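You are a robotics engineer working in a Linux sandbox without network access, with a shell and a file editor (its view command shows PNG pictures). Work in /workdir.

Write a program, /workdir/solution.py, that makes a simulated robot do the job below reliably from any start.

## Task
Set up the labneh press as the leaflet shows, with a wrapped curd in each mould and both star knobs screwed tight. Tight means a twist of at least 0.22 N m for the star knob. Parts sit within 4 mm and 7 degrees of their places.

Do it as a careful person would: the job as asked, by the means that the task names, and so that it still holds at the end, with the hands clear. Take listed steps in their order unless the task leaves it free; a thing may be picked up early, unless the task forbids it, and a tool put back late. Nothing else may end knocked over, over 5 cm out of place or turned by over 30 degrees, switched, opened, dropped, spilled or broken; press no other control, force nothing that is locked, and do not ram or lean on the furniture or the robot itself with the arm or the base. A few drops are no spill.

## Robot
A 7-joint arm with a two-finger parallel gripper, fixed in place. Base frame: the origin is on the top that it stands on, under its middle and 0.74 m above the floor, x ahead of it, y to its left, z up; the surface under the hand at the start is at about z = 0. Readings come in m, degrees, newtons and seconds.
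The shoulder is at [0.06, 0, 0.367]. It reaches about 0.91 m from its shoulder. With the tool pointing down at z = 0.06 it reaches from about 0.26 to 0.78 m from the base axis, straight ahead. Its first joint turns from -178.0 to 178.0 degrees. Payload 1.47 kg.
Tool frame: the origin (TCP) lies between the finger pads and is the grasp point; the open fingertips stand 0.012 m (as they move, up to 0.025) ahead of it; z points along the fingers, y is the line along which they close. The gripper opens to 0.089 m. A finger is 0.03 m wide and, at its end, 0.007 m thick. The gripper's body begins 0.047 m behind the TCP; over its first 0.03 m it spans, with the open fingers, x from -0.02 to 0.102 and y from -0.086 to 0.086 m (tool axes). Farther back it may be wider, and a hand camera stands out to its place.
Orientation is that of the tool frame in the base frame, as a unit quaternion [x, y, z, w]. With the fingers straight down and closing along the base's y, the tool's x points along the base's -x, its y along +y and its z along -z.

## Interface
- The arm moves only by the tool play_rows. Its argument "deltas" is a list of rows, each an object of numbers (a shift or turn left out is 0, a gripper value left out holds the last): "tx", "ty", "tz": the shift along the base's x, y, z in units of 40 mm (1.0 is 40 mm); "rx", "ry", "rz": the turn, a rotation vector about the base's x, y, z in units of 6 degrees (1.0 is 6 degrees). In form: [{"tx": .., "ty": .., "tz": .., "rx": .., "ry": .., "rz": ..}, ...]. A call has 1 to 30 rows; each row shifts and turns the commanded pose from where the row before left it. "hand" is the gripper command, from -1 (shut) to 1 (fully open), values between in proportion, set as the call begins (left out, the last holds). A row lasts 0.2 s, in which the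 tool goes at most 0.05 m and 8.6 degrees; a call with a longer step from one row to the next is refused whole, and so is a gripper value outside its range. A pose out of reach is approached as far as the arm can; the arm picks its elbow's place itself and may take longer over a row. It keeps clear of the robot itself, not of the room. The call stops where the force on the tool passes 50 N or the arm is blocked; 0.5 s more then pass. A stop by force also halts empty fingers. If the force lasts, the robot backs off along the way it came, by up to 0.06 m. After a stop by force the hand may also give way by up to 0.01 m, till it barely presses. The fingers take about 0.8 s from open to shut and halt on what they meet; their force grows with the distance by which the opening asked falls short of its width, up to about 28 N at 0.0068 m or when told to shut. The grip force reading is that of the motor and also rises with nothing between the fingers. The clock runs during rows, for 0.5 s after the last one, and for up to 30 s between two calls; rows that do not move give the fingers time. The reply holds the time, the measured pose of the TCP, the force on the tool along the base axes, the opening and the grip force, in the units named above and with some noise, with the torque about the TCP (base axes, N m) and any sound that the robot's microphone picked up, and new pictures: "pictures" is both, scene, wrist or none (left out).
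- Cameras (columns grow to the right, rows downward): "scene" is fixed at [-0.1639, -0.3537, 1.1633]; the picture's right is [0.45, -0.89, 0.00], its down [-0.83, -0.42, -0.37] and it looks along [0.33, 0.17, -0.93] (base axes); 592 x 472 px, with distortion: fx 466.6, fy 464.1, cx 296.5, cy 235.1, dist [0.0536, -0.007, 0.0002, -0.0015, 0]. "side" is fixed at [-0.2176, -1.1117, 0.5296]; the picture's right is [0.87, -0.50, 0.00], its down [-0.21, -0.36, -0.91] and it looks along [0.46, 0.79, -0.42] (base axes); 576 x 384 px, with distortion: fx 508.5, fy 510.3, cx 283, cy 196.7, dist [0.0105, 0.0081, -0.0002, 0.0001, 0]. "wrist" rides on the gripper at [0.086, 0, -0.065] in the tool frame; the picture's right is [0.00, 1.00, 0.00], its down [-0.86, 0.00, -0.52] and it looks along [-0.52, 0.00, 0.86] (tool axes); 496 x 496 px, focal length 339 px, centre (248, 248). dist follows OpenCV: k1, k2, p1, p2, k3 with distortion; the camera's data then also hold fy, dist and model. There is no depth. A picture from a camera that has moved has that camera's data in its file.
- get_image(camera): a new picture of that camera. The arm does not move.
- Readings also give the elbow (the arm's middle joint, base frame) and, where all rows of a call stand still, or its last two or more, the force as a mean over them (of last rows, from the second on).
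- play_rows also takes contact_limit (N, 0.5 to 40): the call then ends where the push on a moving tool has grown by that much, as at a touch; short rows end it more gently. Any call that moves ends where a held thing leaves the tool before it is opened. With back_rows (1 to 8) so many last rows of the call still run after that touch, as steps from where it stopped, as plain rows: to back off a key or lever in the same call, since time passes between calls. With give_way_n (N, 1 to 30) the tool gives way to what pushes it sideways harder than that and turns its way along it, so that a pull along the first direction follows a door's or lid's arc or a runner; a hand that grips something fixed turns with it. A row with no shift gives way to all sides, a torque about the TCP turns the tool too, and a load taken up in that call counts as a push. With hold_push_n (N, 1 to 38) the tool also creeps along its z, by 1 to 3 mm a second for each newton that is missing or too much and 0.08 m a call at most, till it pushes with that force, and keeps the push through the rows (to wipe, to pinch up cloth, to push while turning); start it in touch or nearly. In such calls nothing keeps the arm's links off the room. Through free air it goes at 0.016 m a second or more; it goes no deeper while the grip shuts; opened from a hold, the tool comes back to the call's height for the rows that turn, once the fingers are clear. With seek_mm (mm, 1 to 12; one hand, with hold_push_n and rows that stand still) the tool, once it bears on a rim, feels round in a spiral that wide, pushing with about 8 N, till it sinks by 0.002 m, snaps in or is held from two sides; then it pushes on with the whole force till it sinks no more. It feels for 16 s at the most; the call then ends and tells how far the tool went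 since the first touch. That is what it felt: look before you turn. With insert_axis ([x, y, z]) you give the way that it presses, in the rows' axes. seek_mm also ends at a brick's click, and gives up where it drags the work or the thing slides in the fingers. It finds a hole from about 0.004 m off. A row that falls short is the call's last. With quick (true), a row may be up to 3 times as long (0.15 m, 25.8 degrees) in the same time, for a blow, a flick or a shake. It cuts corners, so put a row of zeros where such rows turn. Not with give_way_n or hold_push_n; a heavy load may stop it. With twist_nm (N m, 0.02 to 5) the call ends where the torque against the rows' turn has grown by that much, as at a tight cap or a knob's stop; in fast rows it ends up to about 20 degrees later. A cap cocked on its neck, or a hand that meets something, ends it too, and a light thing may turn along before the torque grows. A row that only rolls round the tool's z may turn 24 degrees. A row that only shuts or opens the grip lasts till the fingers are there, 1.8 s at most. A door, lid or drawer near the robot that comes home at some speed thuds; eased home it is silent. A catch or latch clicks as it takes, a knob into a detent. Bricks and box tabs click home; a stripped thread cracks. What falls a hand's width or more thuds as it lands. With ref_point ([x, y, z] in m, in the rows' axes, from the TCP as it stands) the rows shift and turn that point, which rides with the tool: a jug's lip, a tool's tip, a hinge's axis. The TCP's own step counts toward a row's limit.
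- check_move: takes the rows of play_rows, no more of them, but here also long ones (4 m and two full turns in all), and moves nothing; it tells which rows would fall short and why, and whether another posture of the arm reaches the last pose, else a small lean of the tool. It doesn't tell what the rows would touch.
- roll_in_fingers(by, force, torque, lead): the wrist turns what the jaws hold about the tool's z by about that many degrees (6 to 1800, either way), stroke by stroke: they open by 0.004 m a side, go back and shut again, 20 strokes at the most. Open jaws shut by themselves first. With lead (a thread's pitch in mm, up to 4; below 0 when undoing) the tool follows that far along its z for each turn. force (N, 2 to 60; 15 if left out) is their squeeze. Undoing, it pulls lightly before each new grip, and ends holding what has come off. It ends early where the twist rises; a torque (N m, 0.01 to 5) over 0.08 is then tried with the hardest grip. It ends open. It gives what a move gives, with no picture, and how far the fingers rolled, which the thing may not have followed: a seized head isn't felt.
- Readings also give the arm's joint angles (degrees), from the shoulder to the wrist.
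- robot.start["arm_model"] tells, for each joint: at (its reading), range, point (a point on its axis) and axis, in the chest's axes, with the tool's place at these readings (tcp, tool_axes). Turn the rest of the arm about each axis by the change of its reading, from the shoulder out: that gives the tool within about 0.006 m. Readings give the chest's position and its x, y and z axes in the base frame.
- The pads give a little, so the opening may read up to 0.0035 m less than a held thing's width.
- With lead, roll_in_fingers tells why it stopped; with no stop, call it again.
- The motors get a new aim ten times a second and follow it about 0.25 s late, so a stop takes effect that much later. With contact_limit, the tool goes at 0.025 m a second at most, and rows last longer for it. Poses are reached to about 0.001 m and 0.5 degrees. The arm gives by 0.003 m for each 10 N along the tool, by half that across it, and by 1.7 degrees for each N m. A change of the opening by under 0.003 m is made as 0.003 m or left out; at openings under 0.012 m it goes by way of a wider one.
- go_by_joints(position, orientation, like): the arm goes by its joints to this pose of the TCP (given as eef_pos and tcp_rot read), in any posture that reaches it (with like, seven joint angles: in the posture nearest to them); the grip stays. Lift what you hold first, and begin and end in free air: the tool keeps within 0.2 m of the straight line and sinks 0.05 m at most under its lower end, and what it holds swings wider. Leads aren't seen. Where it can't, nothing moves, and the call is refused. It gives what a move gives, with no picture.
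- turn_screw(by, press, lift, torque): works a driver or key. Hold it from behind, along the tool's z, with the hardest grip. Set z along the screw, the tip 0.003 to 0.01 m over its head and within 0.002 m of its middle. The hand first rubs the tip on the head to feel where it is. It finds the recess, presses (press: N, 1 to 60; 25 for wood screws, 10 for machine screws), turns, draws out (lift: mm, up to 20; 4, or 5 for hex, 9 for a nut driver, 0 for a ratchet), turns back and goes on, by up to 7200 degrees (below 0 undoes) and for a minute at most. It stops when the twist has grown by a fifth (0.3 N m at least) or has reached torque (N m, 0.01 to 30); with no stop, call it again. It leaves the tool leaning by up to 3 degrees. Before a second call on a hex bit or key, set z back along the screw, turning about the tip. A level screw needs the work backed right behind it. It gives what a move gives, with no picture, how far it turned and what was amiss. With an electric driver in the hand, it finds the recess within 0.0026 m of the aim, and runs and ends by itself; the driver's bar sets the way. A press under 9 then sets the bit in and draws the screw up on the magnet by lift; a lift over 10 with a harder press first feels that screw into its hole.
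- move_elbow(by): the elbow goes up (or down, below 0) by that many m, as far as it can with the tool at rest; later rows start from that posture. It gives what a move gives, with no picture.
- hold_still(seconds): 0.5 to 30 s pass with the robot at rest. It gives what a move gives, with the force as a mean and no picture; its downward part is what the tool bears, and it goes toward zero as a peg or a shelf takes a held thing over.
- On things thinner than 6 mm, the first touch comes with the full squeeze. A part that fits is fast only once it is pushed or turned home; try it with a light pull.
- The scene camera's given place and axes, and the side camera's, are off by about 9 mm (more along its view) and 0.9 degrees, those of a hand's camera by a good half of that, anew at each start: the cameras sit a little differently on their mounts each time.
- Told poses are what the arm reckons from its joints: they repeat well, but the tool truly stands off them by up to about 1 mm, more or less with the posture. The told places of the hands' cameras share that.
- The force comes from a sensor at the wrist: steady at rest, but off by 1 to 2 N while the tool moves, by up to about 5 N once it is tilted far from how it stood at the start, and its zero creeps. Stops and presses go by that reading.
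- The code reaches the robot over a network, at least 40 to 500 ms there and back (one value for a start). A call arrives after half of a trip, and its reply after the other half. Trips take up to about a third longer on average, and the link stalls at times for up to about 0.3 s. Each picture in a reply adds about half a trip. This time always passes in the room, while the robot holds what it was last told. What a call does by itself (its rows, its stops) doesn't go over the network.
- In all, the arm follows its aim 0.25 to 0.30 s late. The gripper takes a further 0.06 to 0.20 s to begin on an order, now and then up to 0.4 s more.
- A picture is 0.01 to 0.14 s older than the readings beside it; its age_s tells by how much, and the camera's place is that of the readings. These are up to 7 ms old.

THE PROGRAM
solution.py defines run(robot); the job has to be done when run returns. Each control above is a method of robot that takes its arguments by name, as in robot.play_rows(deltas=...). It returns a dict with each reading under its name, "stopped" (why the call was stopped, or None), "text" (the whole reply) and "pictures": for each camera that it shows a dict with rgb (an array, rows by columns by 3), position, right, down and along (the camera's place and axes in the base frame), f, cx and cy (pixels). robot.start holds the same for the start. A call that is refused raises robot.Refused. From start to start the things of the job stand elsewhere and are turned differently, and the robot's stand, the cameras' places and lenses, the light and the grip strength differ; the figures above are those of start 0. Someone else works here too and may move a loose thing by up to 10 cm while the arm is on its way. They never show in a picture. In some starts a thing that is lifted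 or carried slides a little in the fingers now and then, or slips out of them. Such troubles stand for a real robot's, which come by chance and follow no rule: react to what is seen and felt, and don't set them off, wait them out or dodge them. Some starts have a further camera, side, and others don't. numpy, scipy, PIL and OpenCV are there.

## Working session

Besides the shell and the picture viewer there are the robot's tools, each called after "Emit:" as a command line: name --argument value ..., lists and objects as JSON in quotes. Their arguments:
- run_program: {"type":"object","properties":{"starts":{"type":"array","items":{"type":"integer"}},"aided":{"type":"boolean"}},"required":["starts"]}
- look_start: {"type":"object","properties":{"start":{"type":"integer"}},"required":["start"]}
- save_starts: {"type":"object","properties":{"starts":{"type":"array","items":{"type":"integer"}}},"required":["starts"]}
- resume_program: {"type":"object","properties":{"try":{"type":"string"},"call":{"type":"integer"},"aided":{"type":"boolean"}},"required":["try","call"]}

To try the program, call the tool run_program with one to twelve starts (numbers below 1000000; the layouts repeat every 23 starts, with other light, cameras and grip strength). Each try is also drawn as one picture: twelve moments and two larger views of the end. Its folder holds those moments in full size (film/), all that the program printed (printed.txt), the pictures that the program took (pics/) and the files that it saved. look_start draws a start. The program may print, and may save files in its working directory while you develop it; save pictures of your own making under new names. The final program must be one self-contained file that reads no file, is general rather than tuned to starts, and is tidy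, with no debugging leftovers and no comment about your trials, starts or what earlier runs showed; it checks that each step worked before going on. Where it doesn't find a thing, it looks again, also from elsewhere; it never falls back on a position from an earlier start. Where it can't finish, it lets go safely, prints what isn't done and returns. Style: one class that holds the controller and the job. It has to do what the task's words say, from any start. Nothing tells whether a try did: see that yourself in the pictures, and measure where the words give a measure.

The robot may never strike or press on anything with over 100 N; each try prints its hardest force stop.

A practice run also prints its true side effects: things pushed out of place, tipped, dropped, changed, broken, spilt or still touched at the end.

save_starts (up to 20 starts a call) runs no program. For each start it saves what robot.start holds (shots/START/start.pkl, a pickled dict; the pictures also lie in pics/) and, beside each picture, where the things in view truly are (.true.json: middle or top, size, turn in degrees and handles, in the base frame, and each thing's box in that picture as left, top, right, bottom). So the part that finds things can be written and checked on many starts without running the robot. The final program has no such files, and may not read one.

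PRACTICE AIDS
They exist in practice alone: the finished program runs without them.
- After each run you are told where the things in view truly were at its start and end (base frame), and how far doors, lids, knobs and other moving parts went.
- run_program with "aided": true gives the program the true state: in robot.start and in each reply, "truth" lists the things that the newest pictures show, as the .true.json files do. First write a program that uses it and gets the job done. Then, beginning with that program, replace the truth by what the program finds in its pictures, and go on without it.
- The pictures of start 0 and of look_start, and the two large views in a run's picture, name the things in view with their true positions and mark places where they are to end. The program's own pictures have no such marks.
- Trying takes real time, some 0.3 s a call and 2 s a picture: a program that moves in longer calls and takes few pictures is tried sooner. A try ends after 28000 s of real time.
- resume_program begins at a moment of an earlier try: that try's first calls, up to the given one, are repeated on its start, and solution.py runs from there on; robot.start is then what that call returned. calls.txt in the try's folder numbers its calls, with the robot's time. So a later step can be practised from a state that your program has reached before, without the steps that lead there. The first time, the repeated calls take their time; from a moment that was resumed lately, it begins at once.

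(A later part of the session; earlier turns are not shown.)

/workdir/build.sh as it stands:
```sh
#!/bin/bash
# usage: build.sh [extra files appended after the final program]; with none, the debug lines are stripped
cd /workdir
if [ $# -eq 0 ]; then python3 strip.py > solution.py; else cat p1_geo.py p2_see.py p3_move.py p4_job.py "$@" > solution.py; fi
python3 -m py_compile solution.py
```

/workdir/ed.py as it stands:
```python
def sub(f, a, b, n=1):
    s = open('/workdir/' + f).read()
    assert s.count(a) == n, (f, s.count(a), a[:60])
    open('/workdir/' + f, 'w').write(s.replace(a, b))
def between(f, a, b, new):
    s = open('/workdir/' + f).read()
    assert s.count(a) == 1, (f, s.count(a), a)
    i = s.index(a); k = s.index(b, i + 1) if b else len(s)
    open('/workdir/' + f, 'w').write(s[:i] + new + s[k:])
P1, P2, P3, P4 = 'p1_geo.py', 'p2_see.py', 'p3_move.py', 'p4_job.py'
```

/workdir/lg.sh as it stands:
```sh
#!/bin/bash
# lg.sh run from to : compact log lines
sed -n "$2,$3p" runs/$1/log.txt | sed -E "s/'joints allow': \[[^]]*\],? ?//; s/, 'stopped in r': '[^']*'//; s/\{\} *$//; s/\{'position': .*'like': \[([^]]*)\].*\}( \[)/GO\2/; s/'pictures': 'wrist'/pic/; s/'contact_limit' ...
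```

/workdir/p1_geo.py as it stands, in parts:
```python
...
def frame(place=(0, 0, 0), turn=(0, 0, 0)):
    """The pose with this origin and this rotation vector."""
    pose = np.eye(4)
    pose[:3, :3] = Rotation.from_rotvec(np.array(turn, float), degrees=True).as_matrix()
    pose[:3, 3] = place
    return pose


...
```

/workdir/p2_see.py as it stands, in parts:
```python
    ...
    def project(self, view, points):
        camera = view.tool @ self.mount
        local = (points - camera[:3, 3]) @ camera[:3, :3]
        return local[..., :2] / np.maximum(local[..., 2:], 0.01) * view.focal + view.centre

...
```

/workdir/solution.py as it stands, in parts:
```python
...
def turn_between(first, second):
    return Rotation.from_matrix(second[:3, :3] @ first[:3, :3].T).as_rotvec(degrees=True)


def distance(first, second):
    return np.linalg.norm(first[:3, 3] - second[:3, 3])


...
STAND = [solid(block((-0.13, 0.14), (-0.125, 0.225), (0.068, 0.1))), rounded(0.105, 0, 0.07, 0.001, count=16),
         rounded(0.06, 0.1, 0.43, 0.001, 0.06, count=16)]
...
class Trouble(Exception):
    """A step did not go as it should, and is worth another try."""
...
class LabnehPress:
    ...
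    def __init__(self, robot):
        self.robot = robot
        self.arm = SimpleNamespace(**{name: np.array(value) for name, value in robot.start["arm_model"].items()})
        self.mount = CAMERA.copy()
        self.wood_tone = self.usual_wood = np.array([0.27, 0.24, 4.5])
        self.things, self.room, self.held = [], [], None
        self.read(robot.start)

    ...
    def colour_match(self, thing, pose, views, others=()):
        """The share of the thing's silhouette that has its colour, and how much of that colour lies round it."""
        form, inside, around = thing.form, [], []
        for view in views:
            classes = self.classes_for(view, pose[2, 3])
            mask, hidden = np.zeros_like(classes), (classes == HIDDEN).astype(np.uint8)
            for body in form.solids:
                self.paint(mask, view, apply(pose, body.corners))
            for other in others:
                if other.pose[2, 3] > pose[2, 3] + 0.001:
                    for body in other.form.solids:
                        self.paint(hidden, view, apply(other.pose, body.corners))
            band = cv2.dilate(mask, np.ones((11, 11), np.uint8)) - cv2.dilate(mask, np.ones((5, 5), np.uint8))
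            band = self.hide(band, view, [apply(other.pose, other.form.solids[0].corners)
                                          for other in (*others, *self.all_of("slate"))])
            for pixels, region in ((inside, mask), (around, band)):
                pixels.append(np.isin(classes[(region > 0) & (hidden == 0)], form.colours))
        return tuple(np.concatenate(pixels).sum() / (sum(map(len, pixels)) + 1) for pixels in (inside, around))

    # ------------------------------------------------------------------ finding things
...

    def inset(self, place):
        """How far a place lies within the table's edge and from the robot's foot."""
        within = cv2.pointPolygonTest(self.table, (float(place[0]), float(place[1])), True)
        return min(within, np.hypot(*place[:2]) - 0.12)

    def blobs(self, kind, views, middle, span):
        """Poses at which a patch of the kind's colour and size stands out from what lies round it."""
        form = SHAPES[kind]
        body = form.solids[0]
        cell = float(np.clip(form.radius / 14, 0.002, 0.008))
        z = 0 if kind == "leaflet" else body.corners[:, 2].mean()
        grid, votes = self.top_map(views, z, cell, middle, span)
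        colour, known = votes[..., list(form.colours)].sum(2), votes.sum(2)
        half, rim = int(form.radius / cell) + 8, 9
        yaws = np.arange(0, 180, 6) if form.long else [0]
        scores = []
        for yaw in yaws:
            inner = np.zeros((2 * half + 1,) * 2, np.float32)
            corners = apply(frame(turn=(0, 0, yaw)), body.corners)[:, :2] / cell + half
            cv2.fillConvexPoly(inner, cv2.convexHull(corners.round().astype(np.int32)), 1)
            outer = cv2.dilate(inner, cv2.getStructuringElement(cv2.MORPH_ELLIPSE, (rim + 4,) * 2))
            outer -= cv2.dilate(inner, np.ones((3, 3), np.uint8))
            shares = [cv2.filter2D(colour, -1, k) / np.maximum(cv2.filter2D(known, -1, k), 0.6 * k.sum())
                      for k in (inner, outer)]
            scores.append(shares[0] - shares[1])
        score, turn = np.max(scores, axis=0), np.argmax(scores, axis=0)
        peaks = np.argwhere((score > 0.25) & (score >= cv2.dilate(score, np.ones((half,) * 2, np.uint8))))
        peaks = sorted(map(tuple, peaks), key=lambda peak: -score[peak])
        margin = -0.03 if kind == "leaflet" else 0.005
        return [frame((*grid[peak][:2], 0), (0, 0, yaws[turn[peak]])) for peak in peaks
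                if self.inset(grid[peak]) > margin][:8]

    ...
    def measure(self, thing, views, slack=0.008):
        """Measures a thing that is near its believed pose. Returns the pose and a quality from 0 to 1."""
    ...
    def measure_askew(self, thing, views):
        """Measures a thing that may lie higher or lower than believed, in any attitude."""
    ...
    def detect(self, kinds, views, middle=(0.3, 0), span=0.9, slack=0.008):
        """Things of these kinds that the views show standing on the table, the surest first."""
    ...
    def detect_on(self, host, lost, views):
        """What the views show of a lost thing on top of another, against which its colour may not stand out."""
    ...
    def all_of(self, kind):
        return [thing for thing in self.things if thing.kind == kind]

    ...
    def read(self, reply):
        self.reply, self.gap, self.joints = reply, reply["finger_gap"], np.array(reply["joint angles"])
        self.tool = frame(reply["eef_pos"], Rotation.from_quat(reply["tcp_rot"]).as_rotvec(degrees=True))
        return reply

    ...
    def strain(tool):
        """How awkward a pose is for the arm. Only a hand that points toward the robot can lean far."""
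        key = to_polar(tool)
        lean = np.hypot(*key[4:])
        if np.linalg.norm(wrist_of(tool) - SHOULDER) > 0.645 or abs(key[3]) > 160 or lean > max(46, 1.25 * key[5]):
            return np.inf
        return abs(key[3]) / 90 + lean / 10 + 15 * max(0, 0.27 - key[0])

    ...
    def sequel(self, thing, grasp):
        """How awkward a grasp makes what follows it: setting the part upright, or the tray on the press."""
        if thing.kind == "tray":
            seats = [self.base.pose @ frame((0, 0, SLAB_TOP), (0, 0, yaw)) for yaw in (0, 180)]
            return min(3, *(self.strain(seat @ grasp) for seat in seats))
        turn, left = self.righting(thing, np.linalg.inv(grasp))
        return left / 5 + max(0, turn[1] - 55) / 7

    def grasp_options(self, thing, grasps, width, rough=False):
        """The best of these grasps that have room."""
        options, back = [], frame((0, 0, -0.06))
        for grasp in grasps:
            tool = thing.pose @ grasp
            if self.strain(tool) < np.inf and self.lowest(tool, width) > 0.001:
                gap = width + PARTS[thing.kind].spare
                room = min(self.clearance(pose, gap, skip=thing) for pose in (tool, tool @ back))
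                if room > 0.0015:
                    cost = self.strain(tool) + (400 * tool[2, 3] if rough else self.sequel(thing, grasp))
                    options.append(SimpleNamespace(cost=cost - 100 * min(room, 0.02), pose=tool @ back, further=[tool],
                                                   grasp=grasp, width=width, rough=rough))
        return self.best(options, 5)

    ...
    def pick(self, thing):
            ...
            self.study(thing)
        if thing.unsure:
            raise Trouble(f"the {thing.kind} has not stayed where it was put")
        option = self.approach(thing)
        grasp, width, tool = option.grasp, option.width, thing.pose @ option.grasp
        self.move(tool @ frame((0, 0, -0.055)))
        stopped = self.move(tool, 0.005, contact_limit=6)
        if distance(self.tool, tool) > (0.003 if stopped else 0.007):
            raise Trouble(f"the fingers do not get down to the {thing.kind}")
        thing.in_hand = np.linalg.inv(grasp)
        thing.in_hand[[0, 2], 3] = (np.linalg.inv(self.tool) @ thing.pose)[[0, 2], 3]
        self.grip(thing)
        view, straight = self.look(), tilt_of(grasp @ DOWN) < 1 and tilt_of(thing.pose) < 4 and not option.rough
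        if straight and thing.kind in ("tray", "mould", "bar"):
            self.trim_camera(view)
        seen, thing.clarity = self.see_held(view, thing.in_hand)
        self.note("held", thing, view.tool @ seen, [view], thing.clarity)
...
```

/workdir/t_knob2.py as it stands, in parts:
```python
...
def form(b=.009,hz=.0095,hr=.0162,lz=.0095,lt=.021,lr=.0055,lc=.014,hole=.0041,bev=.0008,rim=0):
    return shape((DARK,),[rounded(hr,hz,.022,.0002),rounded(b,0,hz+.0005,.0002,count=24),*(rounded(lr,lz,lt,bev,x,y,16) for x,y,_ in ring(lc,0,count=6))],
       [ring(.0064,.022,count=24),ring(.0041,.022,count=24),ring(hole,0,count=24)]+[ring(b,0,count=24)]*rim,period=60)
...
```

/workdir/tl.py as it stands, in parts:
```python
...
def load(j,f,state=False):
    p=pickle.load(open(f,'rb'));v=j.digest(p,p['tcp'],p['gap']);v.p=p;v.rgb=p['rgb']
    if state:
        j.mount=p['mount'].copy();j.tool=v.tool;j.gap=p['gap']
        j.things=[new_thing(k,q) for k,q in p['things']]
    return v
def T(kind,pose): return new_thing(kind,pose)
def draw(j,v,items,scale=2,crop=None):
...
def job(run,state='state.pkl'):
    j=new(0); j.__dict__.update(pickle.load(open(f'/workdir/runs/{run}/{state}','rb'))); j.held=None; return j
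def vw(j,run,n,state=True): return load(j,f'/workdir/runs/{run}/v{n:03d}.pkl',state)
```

```bash
cd /workdir && grep '^found' runs/036_start190/log.txt | cut -c1-130; k=$(grep -n 'TROUBLE the knob is out' runs/036_start190/log.txt | cut -d: -f1); ./lg.sh 036_start190 $((k+2)) $((k+62)) 170 | grep -v '^view\|pic}' ; k=$(grep -n 'TROUBLE the fingers do not' runs/036_start183/log.txt | tail -1 | cut -d: -f1); ./lg.sh 036_start183 $((k+36)) $((k+62)) 200 | grep -v '^view\|pic}'
```

```text
found leaflet [0.5553 0.3716 0.    ] yaw -85.0 tilt 0.0 q 0.50 err [ 2.3 -2.4 -0.5] true tilt 0 yaw -86.0
found base [ 0.4512  0.0216 -0.    ] yaw 172.2 tilt 0.0 q 0.44 err [ 0.2 -0.4  0.5] true tilt 0 yaw -8.0
found collar [ 0.513  -0.2445 -0.    ] yaw 0.0 tilt 0.0 q 0.73 err [-1.  -1.5 -0. ] true tilt 0 yaw -169.0
found curd [ 0.4941 -0.1603 -0.    ] yaw 0.0 tilt 0.0 q 0.73 err [-0.9 -1.3 -0. ] true tilt 0 yaw -171.0
found plunger [ 0.2235  0.4806 -0.    ] yaw -0.0 tilt 0.0 q 0.71 err [ 0.5 -0.4 -0. ] true tilt 0 yaw 55.0
found collar [ 0.2008 -0.0379  0.    ] yaw 0.0 tilt 0.0 q 0.71 err [-0.2  0.1  0. ] true tilt 0 yaw -175.0
found mould [0.3672 0.3252 0.    ] yaw 0.0 tilt 0.0 q 0.69 err [1.2 0.2 0. ] true tilt 0 yaw 75.0
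found bar [ 0.2899  0.3457 -0.    ] yaw 89.7 tilt 0.0 q 0.68 err [ 0.9 -0.3 -0. ] true tilt 0 yaw -90.0
found slate [ 0.3491 -0.2166 -0.    ] yaw 89.8 tilt 0.0 q 0.67 err [-0.9 -1.6 -0. ] true tilt 0 yaw -90.0
found mould [0.3744 0.5164 0.    ] yaw -0.0 tilt 0.0 q 0.62 err [1.4 0.4 0. ] true tilt 0 yaw 100.0
found plunger [ 0.3327  0.166  -0.    ] yaw 0.0 tilt 0.0 q 0.61 err [ 0.7 -0.  -0. ] true tilt 0 yaw 156.0
found knob [-0.0469  0.219   0.    ] yaw -9.7 tilt 0.0 q 0.58 err [-245.9  132.     0. ] true tilt 0 yaw 85.0
found tray [ 0.19    0.2736 -0.    ] yaw 99.1 tilt 0.0 q 0.53 err [ 1.   0.6 -0. ] true tilt 0 yaw -82.0
found curd [ 0.1877 -0.2354  0.    ] yaw 0.0 tilt 0.0 q 0.46 err [ 0.7 -0.4  0. ] true tilt 0 yaw 13.0
found knob [ 0.3646 -0.4074 -0.    ] yaw 19.5 tilt 0.0 q 0.38 err [-1.4 -1.4 -0. ] true tilt 0 yaw 169.0
 #425 t853 play4 [0.3529 0.0355 0.2009] F [0.9 -0.1 -0.5] g 0.0335 0.1 q [58 -35 -55 159 -38 50 28] 
 #426 t856 play7 {cl: 12} [0.3525 0.0355 0.2214] F [1.1 0.2 -0.1] g 0.0335 0.1 q [57 -38 -52 158 -37 55 28] 
 #428 t857 play5 [0.3292 0.0148 0.2703] F [0.6 0.6 -0.1] g 0.0335 0.0 q [49 -51 -42 157 -34 69 30] 
 #429 t859 go_b0 GO [0.332 0.0145 0.2796] F [0.9 -0.2 -0.4] g 0.0335 0.0 q [3 -38 0 158 0 60 0] 
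 #430 t860 play2 [0.3319 0.0146 0.2796] F [0.5 0.1 -0.2] g 0.0335 0.1 q [3 -38 0 158 0 60 0] 
 #432 t863 play8 [0.4167 0.0148 0.2982] F [0.7 0.2 -0.1] g 0.0335 0.0 q [3 -40 -1 168 0 22 -1] 
 #435 t869 play18 [0.4884 -0.0777 0.278] F [0.7 0.3 -0.1] g 0.0335 0.1 q [-16 -3 6 129 0 54 56] 
 #438 t876 play24 [0.487 0.1222 0.2782] F [0.9 -0.1 -0.2] g 0.0335 0.0 q [1 -2 15 127 0 54 -57] 
press base [0.4514 0.0213 0. ] yaw 172.6 tilt 0.0 q 0.81 err [ 0.4 -0.7 0.5] true tilt 0 yaw -8.0
 #440 t879 play1 {hand 1.0} [0.487 0.1221 0.2781] F [0.9 0.0 -0.2] g 0.0883 0.0 q [1 -2 15 127 0 54 -57] 
 #442 t891 play22 [0.0243 0.2846 0.2384] F [0.9 0.3 -0.2] g 0.0883 0.0 q [46 -46 51 158 39 62 20] 
 #444 check row 15 16 17 18 19 20 21 (row 15: the arm would meet the robot's body; short by 0.009 m and 7.0 degrees; no clear posture reaches the last pose from here)
 #445 check row 17 18 19 20 21 22 23 (row 17: the arm would meet the robot's body; short by 0.009 m and 6.0 degrees; no clear posture reaches the last pose from here)
 #446 check row 12 (row 12: the arm would meet the robot's body; short by 0.006 m and 3.0 degrees; another posture of the arm reaches the last pose)
 #447 check row 14 (row 14: the arm would meet the robot's body; short by 0.005 m and 3.0 degrees; another posture of the arm reaches the last pose)
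 #449 t904 play11 [-0.052 0.3806 0.2003] F [0.9 0.3 -0.2] g 0.0883 0.0 q [54 21 57 122 -20 68 48] 
 #452 t909 play16 [-0.1668 0.3314 0.1976] F [0.9 0.5 0.0] g 0.0883 0.0 q [57 36 73 120 -30 73 -8] 
 #455 t916 play22 [0.1436 0.4776 0.3983] F [0.2 0.6 -0.1] g 0.0883 0.1 q [-40 37 126 137 -55 38 39] 
 #458 t920 play14 [0.4576 0.2781 0.4007] F [0.1 0.3 0.0] g 0.0883 0.1 q [-74 47 121 135 -65 49 45] 
 #461 t925 play14 [0.5376 -0.0837 0.4001] F [1.1 0.5 0.0] g 0.0883 0.0 q [-112 57 120 135 -73 59 48] 
 #464 t930 play14 [0.3377 -0.3973 0.3996] F [1.0 0.6 -0.7] g 0.0883 0.0 q [-151 66 120 134 -80 68 51] 
 #467 t935 play14 [-0.0245 -0.4775 0.3998] F [1.1 0.2 -0.4] g 0.0883 0.0 q [-175 96 128 134 -98 101 51] 
 #470 t939 play9 [0.0608 -0.33 0.3306] F [0.8 0.1 -0.2] g 0.0883 0.0 q [-175 96 130 144 -69 113 60] 
 #473 t944 play13 [0.33 -0.189 0.3289] F [0.7 0.3 -0.2] g 0.0883 0.0 q [-132 83 128 145 -62 98 54] 
 #476 t948 play11 [0.3846 0.0571 0.3299] F [0.6 0.1 -0.2] g 0.0883 0.1 q [-96 71 128 146 -56 87 48] 
 #479 t952 play12 [0.2249 0.2857 0.3303] F [1.0 0.0 0.0] g 0.0883 0.1 q [-58 60 132 148 -47 75 40] 
candidate knob [ 0.1993 0.0859 -0. ] yaw -6.6 tilt 0.0 q 0.39 err [ 0.3 -1.1 -0. ] true tilt 0 yaw 85.0
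 #482 t957 play9 [0.29 0.1419 0.2698] F [1.1 0.0 0.2] g 0.0883 0.0 q [-83 68 125 155 -50 84 45] 
 #483 t959 go_b0 GO [0.3541 0.1772 0.2011] F [0.3 0.3 -0.6] g 0.0883 0.0 q [-44 30 82 130 -31 75 28] 
 #484 t961 go_b0 GO [0.3918 0.1594 0.2564] F [0.8 0.5 -0.3] g 0.0883 0.1 q [-13 -3 48 131 -16 68 14] 
 #485 t963 go_b0 GO [0.2913 0.1435 0.2789] F [1.1 0.2 0.4] g 0.0883 0.1 q [31 -38 1 158 0 60 0] 
 #250 check row 9 10 (row 9: joint 4 at its end (1 is at the shoulder); short by 0.028 m and 0.0 degrees; another posture of the arm reaches the last pose)
 #251 check row 14 15 (row 14: joint 4 at its end (1 is at the shoulder); short by 0.03 m and 0.0 degrees; another posture of the arm reaches the last pose)
 #252 check row 8 9 (row 8: joint 4 at its end (1 is at the shoulder); short by 0.03 m and 0.0 degrees; another posture of the arm reaches the last pose)
 #253 check row 13 14 (row 13: joint 4 at its end (1 is at the shoulder); short by 0.029 m and 0.0 degrees; another posture of the arm reaches the last pose)
 #254 check row 25 (row 25: the arm would meet the robot's body; short by 0.06 m and 0.0 degrees; another posture of the arm reaches the last pose)
 #255 check row 28 (row 28: joint 4 at its end (1 is at the shoulder); short by 0.007 m and 0.0 degrees; another posture of the arm reaches the last pose)
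 #256 check row 27 (row 27: joint 4 7 at its end (1 is at the shoulder); short by 0.009 m and 0.0 degrees; another posture of the arm reaches the last pose)
 #257 check row 16 (row 16: joint 4 7 at its end (1 is at the shoulder); short by 0.01 m and 0.0 degrees; another posture of the arm reaches the last pose)
 #259 t516 play14 [0.1873 -0.0965 0.1124] F [-0.3 -0.4 0.0] g 0.0886 0.1 q [-19 -25 -19 181 -26 35 -13] 
 #260 t517 play1 {hand 0.75} [0.1873 -0.0966 0.1124] F [-0.4 -0.5 0.2] g 0.0778 0.0 q [-19 -25 -19 181 -26 35 -13] 
hover mould [ 0.176 -0.0971 0. ] yaw -0.0 tilt 0.0 q 0.78 err [ 1. -0.1 0. ] true tilt 0 yaw -79.0
 #262 t520 play4 [0.1865 -0.0971 0.1086] F [-0.5 -0.4 0.3] g 0.0778 0.0 q [-18 -23 -22 181 -29 34 -12] 
 #263 t523 play15 {cl: 6} [0.1757 -0.0967 0.0547] F [-0.2 -0.2 0.0] g 0.0778 0.0 q [-21 4 -25 179 -47 10 1] 
 #264 t526 play1 {hand -1.0} [0.1758 -0.0967 0.0549] F [-0.4 -0.4 0.0] g 0.0569 27.4 q [-21 3 -25 179 -47 10 1] 
held mould [ 0.1753 -0.0966 0.0001] yaw 0.2 tilt 0.1 q 0.84 err [ 0.4 -0.7 0.1] true tilt 0 yaw -79.0
 bias [-0.74 -0.02 0.24] [ 0. -0.11 0.01]
 #266 t530 play13 {cl: 8.0} [0.1848 -0.0973 0.0982] F [-0.1 -0.1 -0.4] g 0.0569 27.7 q [-17 -19 -24 181 -32 30 -10] 
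 supports 0.83 0.98 0.98
held mould [ 0.1857 -0.0973 0.0451] yaw 0.2 tilt 1.1 q 0.98 err [ 2.3 -0.3 2.1] true tilt 0 yaw -79.0
 slide [ 0.25 0.05 -1.71] [-0. -1.14 -0. ]
 #269 t538 play15 [0.5001 -0.2333 0.0936] F [-0.2 -0.2 -0.4] g 0.0569 27.5 q [-11 35 -18 110 15 48 -8] 
```

```bash
cd /workdir && cat > /tmp/t2.py <<'EOF'
from tl import *
run='036_start190'; j=job(run); ims=[]
th=T('knob',frame((-0.0469,0.219,0),(0,0,-9.7)))
for n in range(1,18):
    v=vw(j,run,n,False); px=j.project(v,th.pose[:3,3][None])[0]
    if (px>0).all() and (px<496).all(): ims.append(draw(j,v,[th],1)); print(n,px)
cv2.imwrite('/tmp/m.png',np.hstack(ims[:3]))
EOF
PYTHONPATH=.:$PYTHONPATH python3 /tmp/t2.py; grep -h '^found' runs/03[246]*/log.txt | awk '{gsub(/[][]/," "); print}' | awk '{for(i=1;i<=NF;i++) if($i=="err") {e=sqrt($(i+1)^2+$(i+2)^2); if(e>15 && $2!="slate" && $2!="leaflet") print}}' | cut -c1-130
```

```text
6 [308.8313 487.5939]
7 [185.2169 487.269 ]
8 [108.2002 428.0157]
9 [110.1823 319.1188]
11 [408.9616 468.7662]
14 [128.6522 475.3897]
found knob  -0.0469  0.219   0.      yaw -9.7 tilt 0.0 q 0.58 err  -245.9  132.     0.   true tilt 0 yaw 85.0
```

View /tmp/m.png

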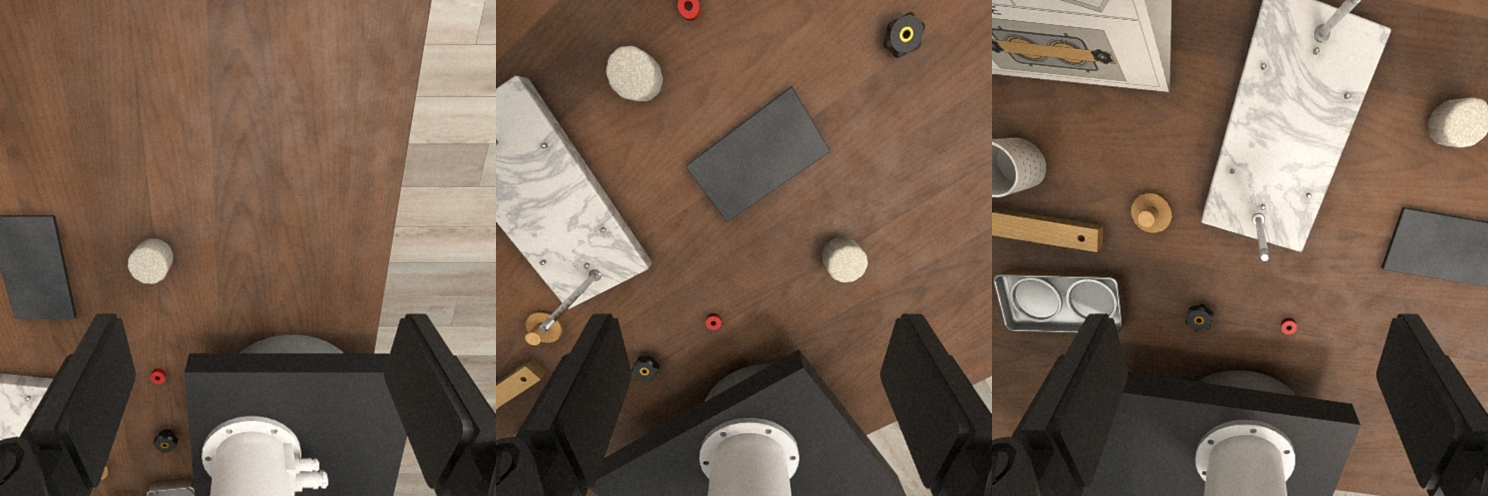

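```bash
cd /workdir && cat > /tmp/e4.py <<'EOF'
from ed import *
between(P2, '''    def inset(self, place):''', '''    def blobs(self''', '''    def inset(self, place):
        """How far a place lies within the table's edge and beside the robot's stand."""
        within = cv2.pointPolygonTest(self.table, (float(place[0]), float(place[1])), True)
        offsets = (STAND[0].corners - place)[:, :2]
        return min(within, max(*offsets.min(0), *-offsets.max(0)))

''')
sub(P1, '''self.things, self.room, self.held = [], [], None''', '''self.things, self.room, self.missed, self.held = [], [], [], None''')
sub(P4, '''                    cost = self.strain(tool) + (400 * tool[2, 3] if rough else self.sequel(thing, grasp))
''', '''                    cost = self.strain(tool) + (400 * tool[2, 3] if rough else self.sequel(thing, grasp))
                    cost += 2 * sum(distance(tool, missed) < 0.02 and np.linalg.norm(turn_between(tool, missed)) < 35
                                    for missed in self.missed)
''')
sub(P4, '''"""The best of these grasps that have room."""''', '''"""The best of these grasps that have room; those like one that did not get down count for less."""''')
sub(P4, '''            raise Trouble(f"the fingers do not get down''', '''            self.missed.append(tool)
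            raise Trouble(f"the fingers do not get down''')
EOF
PYTHONPATH=.:$PYTHONPATH python3 /tmp/e4.py; ./build.sh && awk 'length>120' solution.py; grep -n 'inset(' solution.py; grep -n 'log(\|note(\|print(' solution.py; wc -l solution.py; cat > /tmp/t3.py <<'EOF'
from tl import *
j=job('036_start190')
for p in [(-0.047,0.219,0),(0.102,-0.158,0),(0.162,-0.099,0),(0.3,0,0),(0.117,0.325,0),(0,0,0)]: print(p, j.inset(np.array(p)))
EOF
PYTHONPATH=.:$PYTHONPATH python3 /tmp/t3.py; python3 - <<'EOF'
import glob,json,numpy as np
out=[]
for f in glob.glob('/workdir/shots/*/pics/*.true.json'):
    T=json.load(open(f)); T=T['things'] if isinstance(T,dict) else T
    for o in T:
        x,y=o['centre'][:2]; out.append((round(max(abs(x-.005)-.135,abs(y-.05)-.175),3),o['name'],x,y))
print(sorted(set(out))[:5])
EOF
```

```text
512:    def inset(self, place):
543:                if self.inset(grid[peak]) > margin][:8]
1304:            free = min(np.hypot(*(taken[:, :2] - spot[:2]).T).min(), self.inset(spot) - 0.04)
290:        logs = np.log(cv2.GaussianBlur(image, (0, 0), 0.7) + 4)
1592:            print(f"Stopped because {failure}. Not done:", ", ".join([*missing, "tightening the knobs"]))
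1597 solution.py
(-0.047, 0.219, 0) -0.006000000000000005
(0.102, -0.158, 0) 0.033
(0.162, -0.099, 0) 0.021999999999999992
(0.3, 0, 0) 0.15999999999999998
(0.117, 0.325, 0) 0.1
(0, 0, 0) -0.125
[(0.021, 'star knob', 0.122, -0.146), (0.022, 'wrapped curd', 0.162, -0.099), (0.024, 'wooden plunger', 0.156, 0.249), (0.027, 'cheese mould', 0.167, 0.009), (0.029, 'wooden plunger', 0.169, 0.229)]
```

```bash
cd /workdir && cat > /tmp/e5.py <<'EOF'
from ed import *
sub(P2, '''form, inside, around = thing.form, [], []''', '''form, hits, counts = thing.form, np.zeros(2), np.ones(2)''')
sub(P2, '''            for pixels, region in ((inside, mask), (around, band)):
                pixels.append(np.isin(classes[(region > 0) & (hidden == 0)], form.colours))
        return tuple(np.concatenate(pixels).sum() / (sum(map(len, pixels)) + 1) for pixels in (inside, around))
''', '''            regions = [classes[(region > 0) & (hidden == 0)] for region in (mask, band)]
            hits += [np.isin(pixels, form.colours).sum() for pixels in regions]
            counts += [len(pixels) for pixels in regions]
        return hits / counts
''')
EOF
PYTHONPATH=.:$PYTHONPATH python3 /tmp/e5.py; grep -oh "'heard': '[^']*'" runs/03[246]*/log.txt | sort | uniq -c; cat > /tmp/t4.py <<'EOF'
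from tl import *
run='036_start190'; j=job(run)
f=sorted(glob.glob(f'runs/{run}/v*.pkl'))[-1]; p=pickle.load(open(f,'rb')); t=p['truth']
print(type(t), list(t) if isinstance(t,dict) else '')
for o in (t['things'] if isinstance(t,dict) else t):
    if 'knob' in o['name'] or 'base' in o['name']: print(o)
v=vw(j,run,8); th=j.all_of('curd')[0]
print(j.measure(th,[v]), j.measure_askew(th,[])[1], j.detect(['knob'],[]), j.detect_on(j.all_of('tray')[0],th,[]).quality)
EOF
PYTHONPATH=.:$PYTHONPATH python3 /tmp/t4.py; ./build.sh; python3 - <<'EOF'
import ast,re
s=open('/workdir/solution.py').read(); t=ast.parse(s)
names=set(n.name for n in ast.walk(t) if isinstance(n,(ast.FunctionDef,ast.ClassDef)))|set(a.id for n in t.body if isinstance(n,ast.Assign) for g in n.targets for a in ast.walk(g) if isinstance(a,ast.Name))|set(a.asname or a.name for n in t.body if isinstance(n,(ast.Import,ast.ImportFrom)) for a in n.names)
print('used once', [n for n in names if len(re.findall(r'\b'+n+r'\b',s))<2])
for f in ast.walk(t):
    if isinstance(f,ast.FunctionDef):
        st={n.id for n in ast.walk(f) if isinstance(n,ast.Name) and isinstance(n.ctx,ast.Store)}|{a.arg for a in f.args.args}
        ld={n.id for n in ast.walk(f) if isinstance(n,ast.Name) and isinstance(n.ctx,ast.Load)}
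        if st-ld-{'_'}: print(f.name, st-ld-{'_'})
EOF
grep -n '#' solution.py | grep -v -- '-----'
```

```text
      9 'heard': 'thud'
<class 'list'> 
{'name': 'press base', 'centre': [0.451, 0.022, 0.072], 'size': [0.25, 0.13, 0.145], 'yaw': -8.0, 'tilt': 0, 'foot_top_z': [0.0, 0.145]}
{'name': 'star knob', 'centre': [0.352, 0.035, 0.145], 'size': [0.036, 0.036, 0.022], 'yaw': -86.0, 'tilt': 0, 'foot_top_z': [0.134, 0.156]}
{'name': 'star knob', 'centre': [0.55, 0.008, 0.145], 'size': [0.036, 0.036, 0.022], 'yaw': 20.0, 'tilt': 0, 'foot_top_z': [0.134, 0.156]}
used once ['__init__']
734:                if self.held.kind != "curd" or not self.gripping():  # a light grip may only flicker
774:            near[0] &= body is not STAND[-1]  # the arm itself keeps its wrist off its column
1020:            if other.kind in PARTS and not other.placed:  # it may have been knocked aside
1120:        if abs(in_hand[1, 2]) > 0.5:  # a bar that is held on edge only has to topple
1218:            for _ in range(4):  # the fingers may chatter on it for a moment
1224:        if thing.kind == "bar":  # canted fingers turn it square to their pads
1257:        spread = np.multiply(spread, (1, 1, 1, self.held.kind == "tray", 1, 1))  # pinched by one wall, it may droop
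1343:        # A part that only scrapes ends that move too, so the rest is done in steps that are felt at rest.
1383:                    seated = stuck and thing.kind == "knob"  # it has taken hold of its thread
1430:        strokes = (180, 120, 60) if to_polar(knob.pose)[0] > 0.245 else (120, 60)  # long ones swing a folded armTraceback (most recent call last):
  File "/tmp/t4.py", line 7, in <module>
    v=vw(j,run,8); th=j.all_of('curd')[0]
                      ~~~~~~~~~~~~~~~~^^^
IndexError: list index out of range
```

```bash
cd /workdir && sed -i "s/v=vw(j,run,8); th=j.all_of('curd')\[0\]/v=vw(j,run,20); th=j.all_of('curd')[0]; v=vw(j,run,7,False)/" /tmp/t4.py; PYTHONPATH=.:$PYTHONPATH python3 /tmp/t4.py | tail -6; awk 'length>120' solution.py; cp solution.py old/final1.py
```

```text
{'name': 'star knob', 'centre': [0.352, 0.035, 0.145], 'size': [0.036, 0.036, 0.022], 'yaw': -86.0, 'tilt': 0, 'foot_top_z': [0.134, 0.156]}
{'name': 'star knob', 'centre': [0.55, 0.008, 0.145], 'size': [0.036, 0.036, 0.022], 'yaw': 20.0, 'tilt': 0, 'foot_top_z': [0.134, 0.156]}
(array([[ 1.    , -0.    , -0.    ,  0.4948],
       [ 0.    ,  1.    ,  0.    , -0.16  ],
       [ 0.    , -0.    ,  1.    , -0.    ],
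       [ 0.    ,  0.    ,  0.    ,  1.    ]]), np.float64(0.9250398724082934)) 0.0 [] 0.0
```

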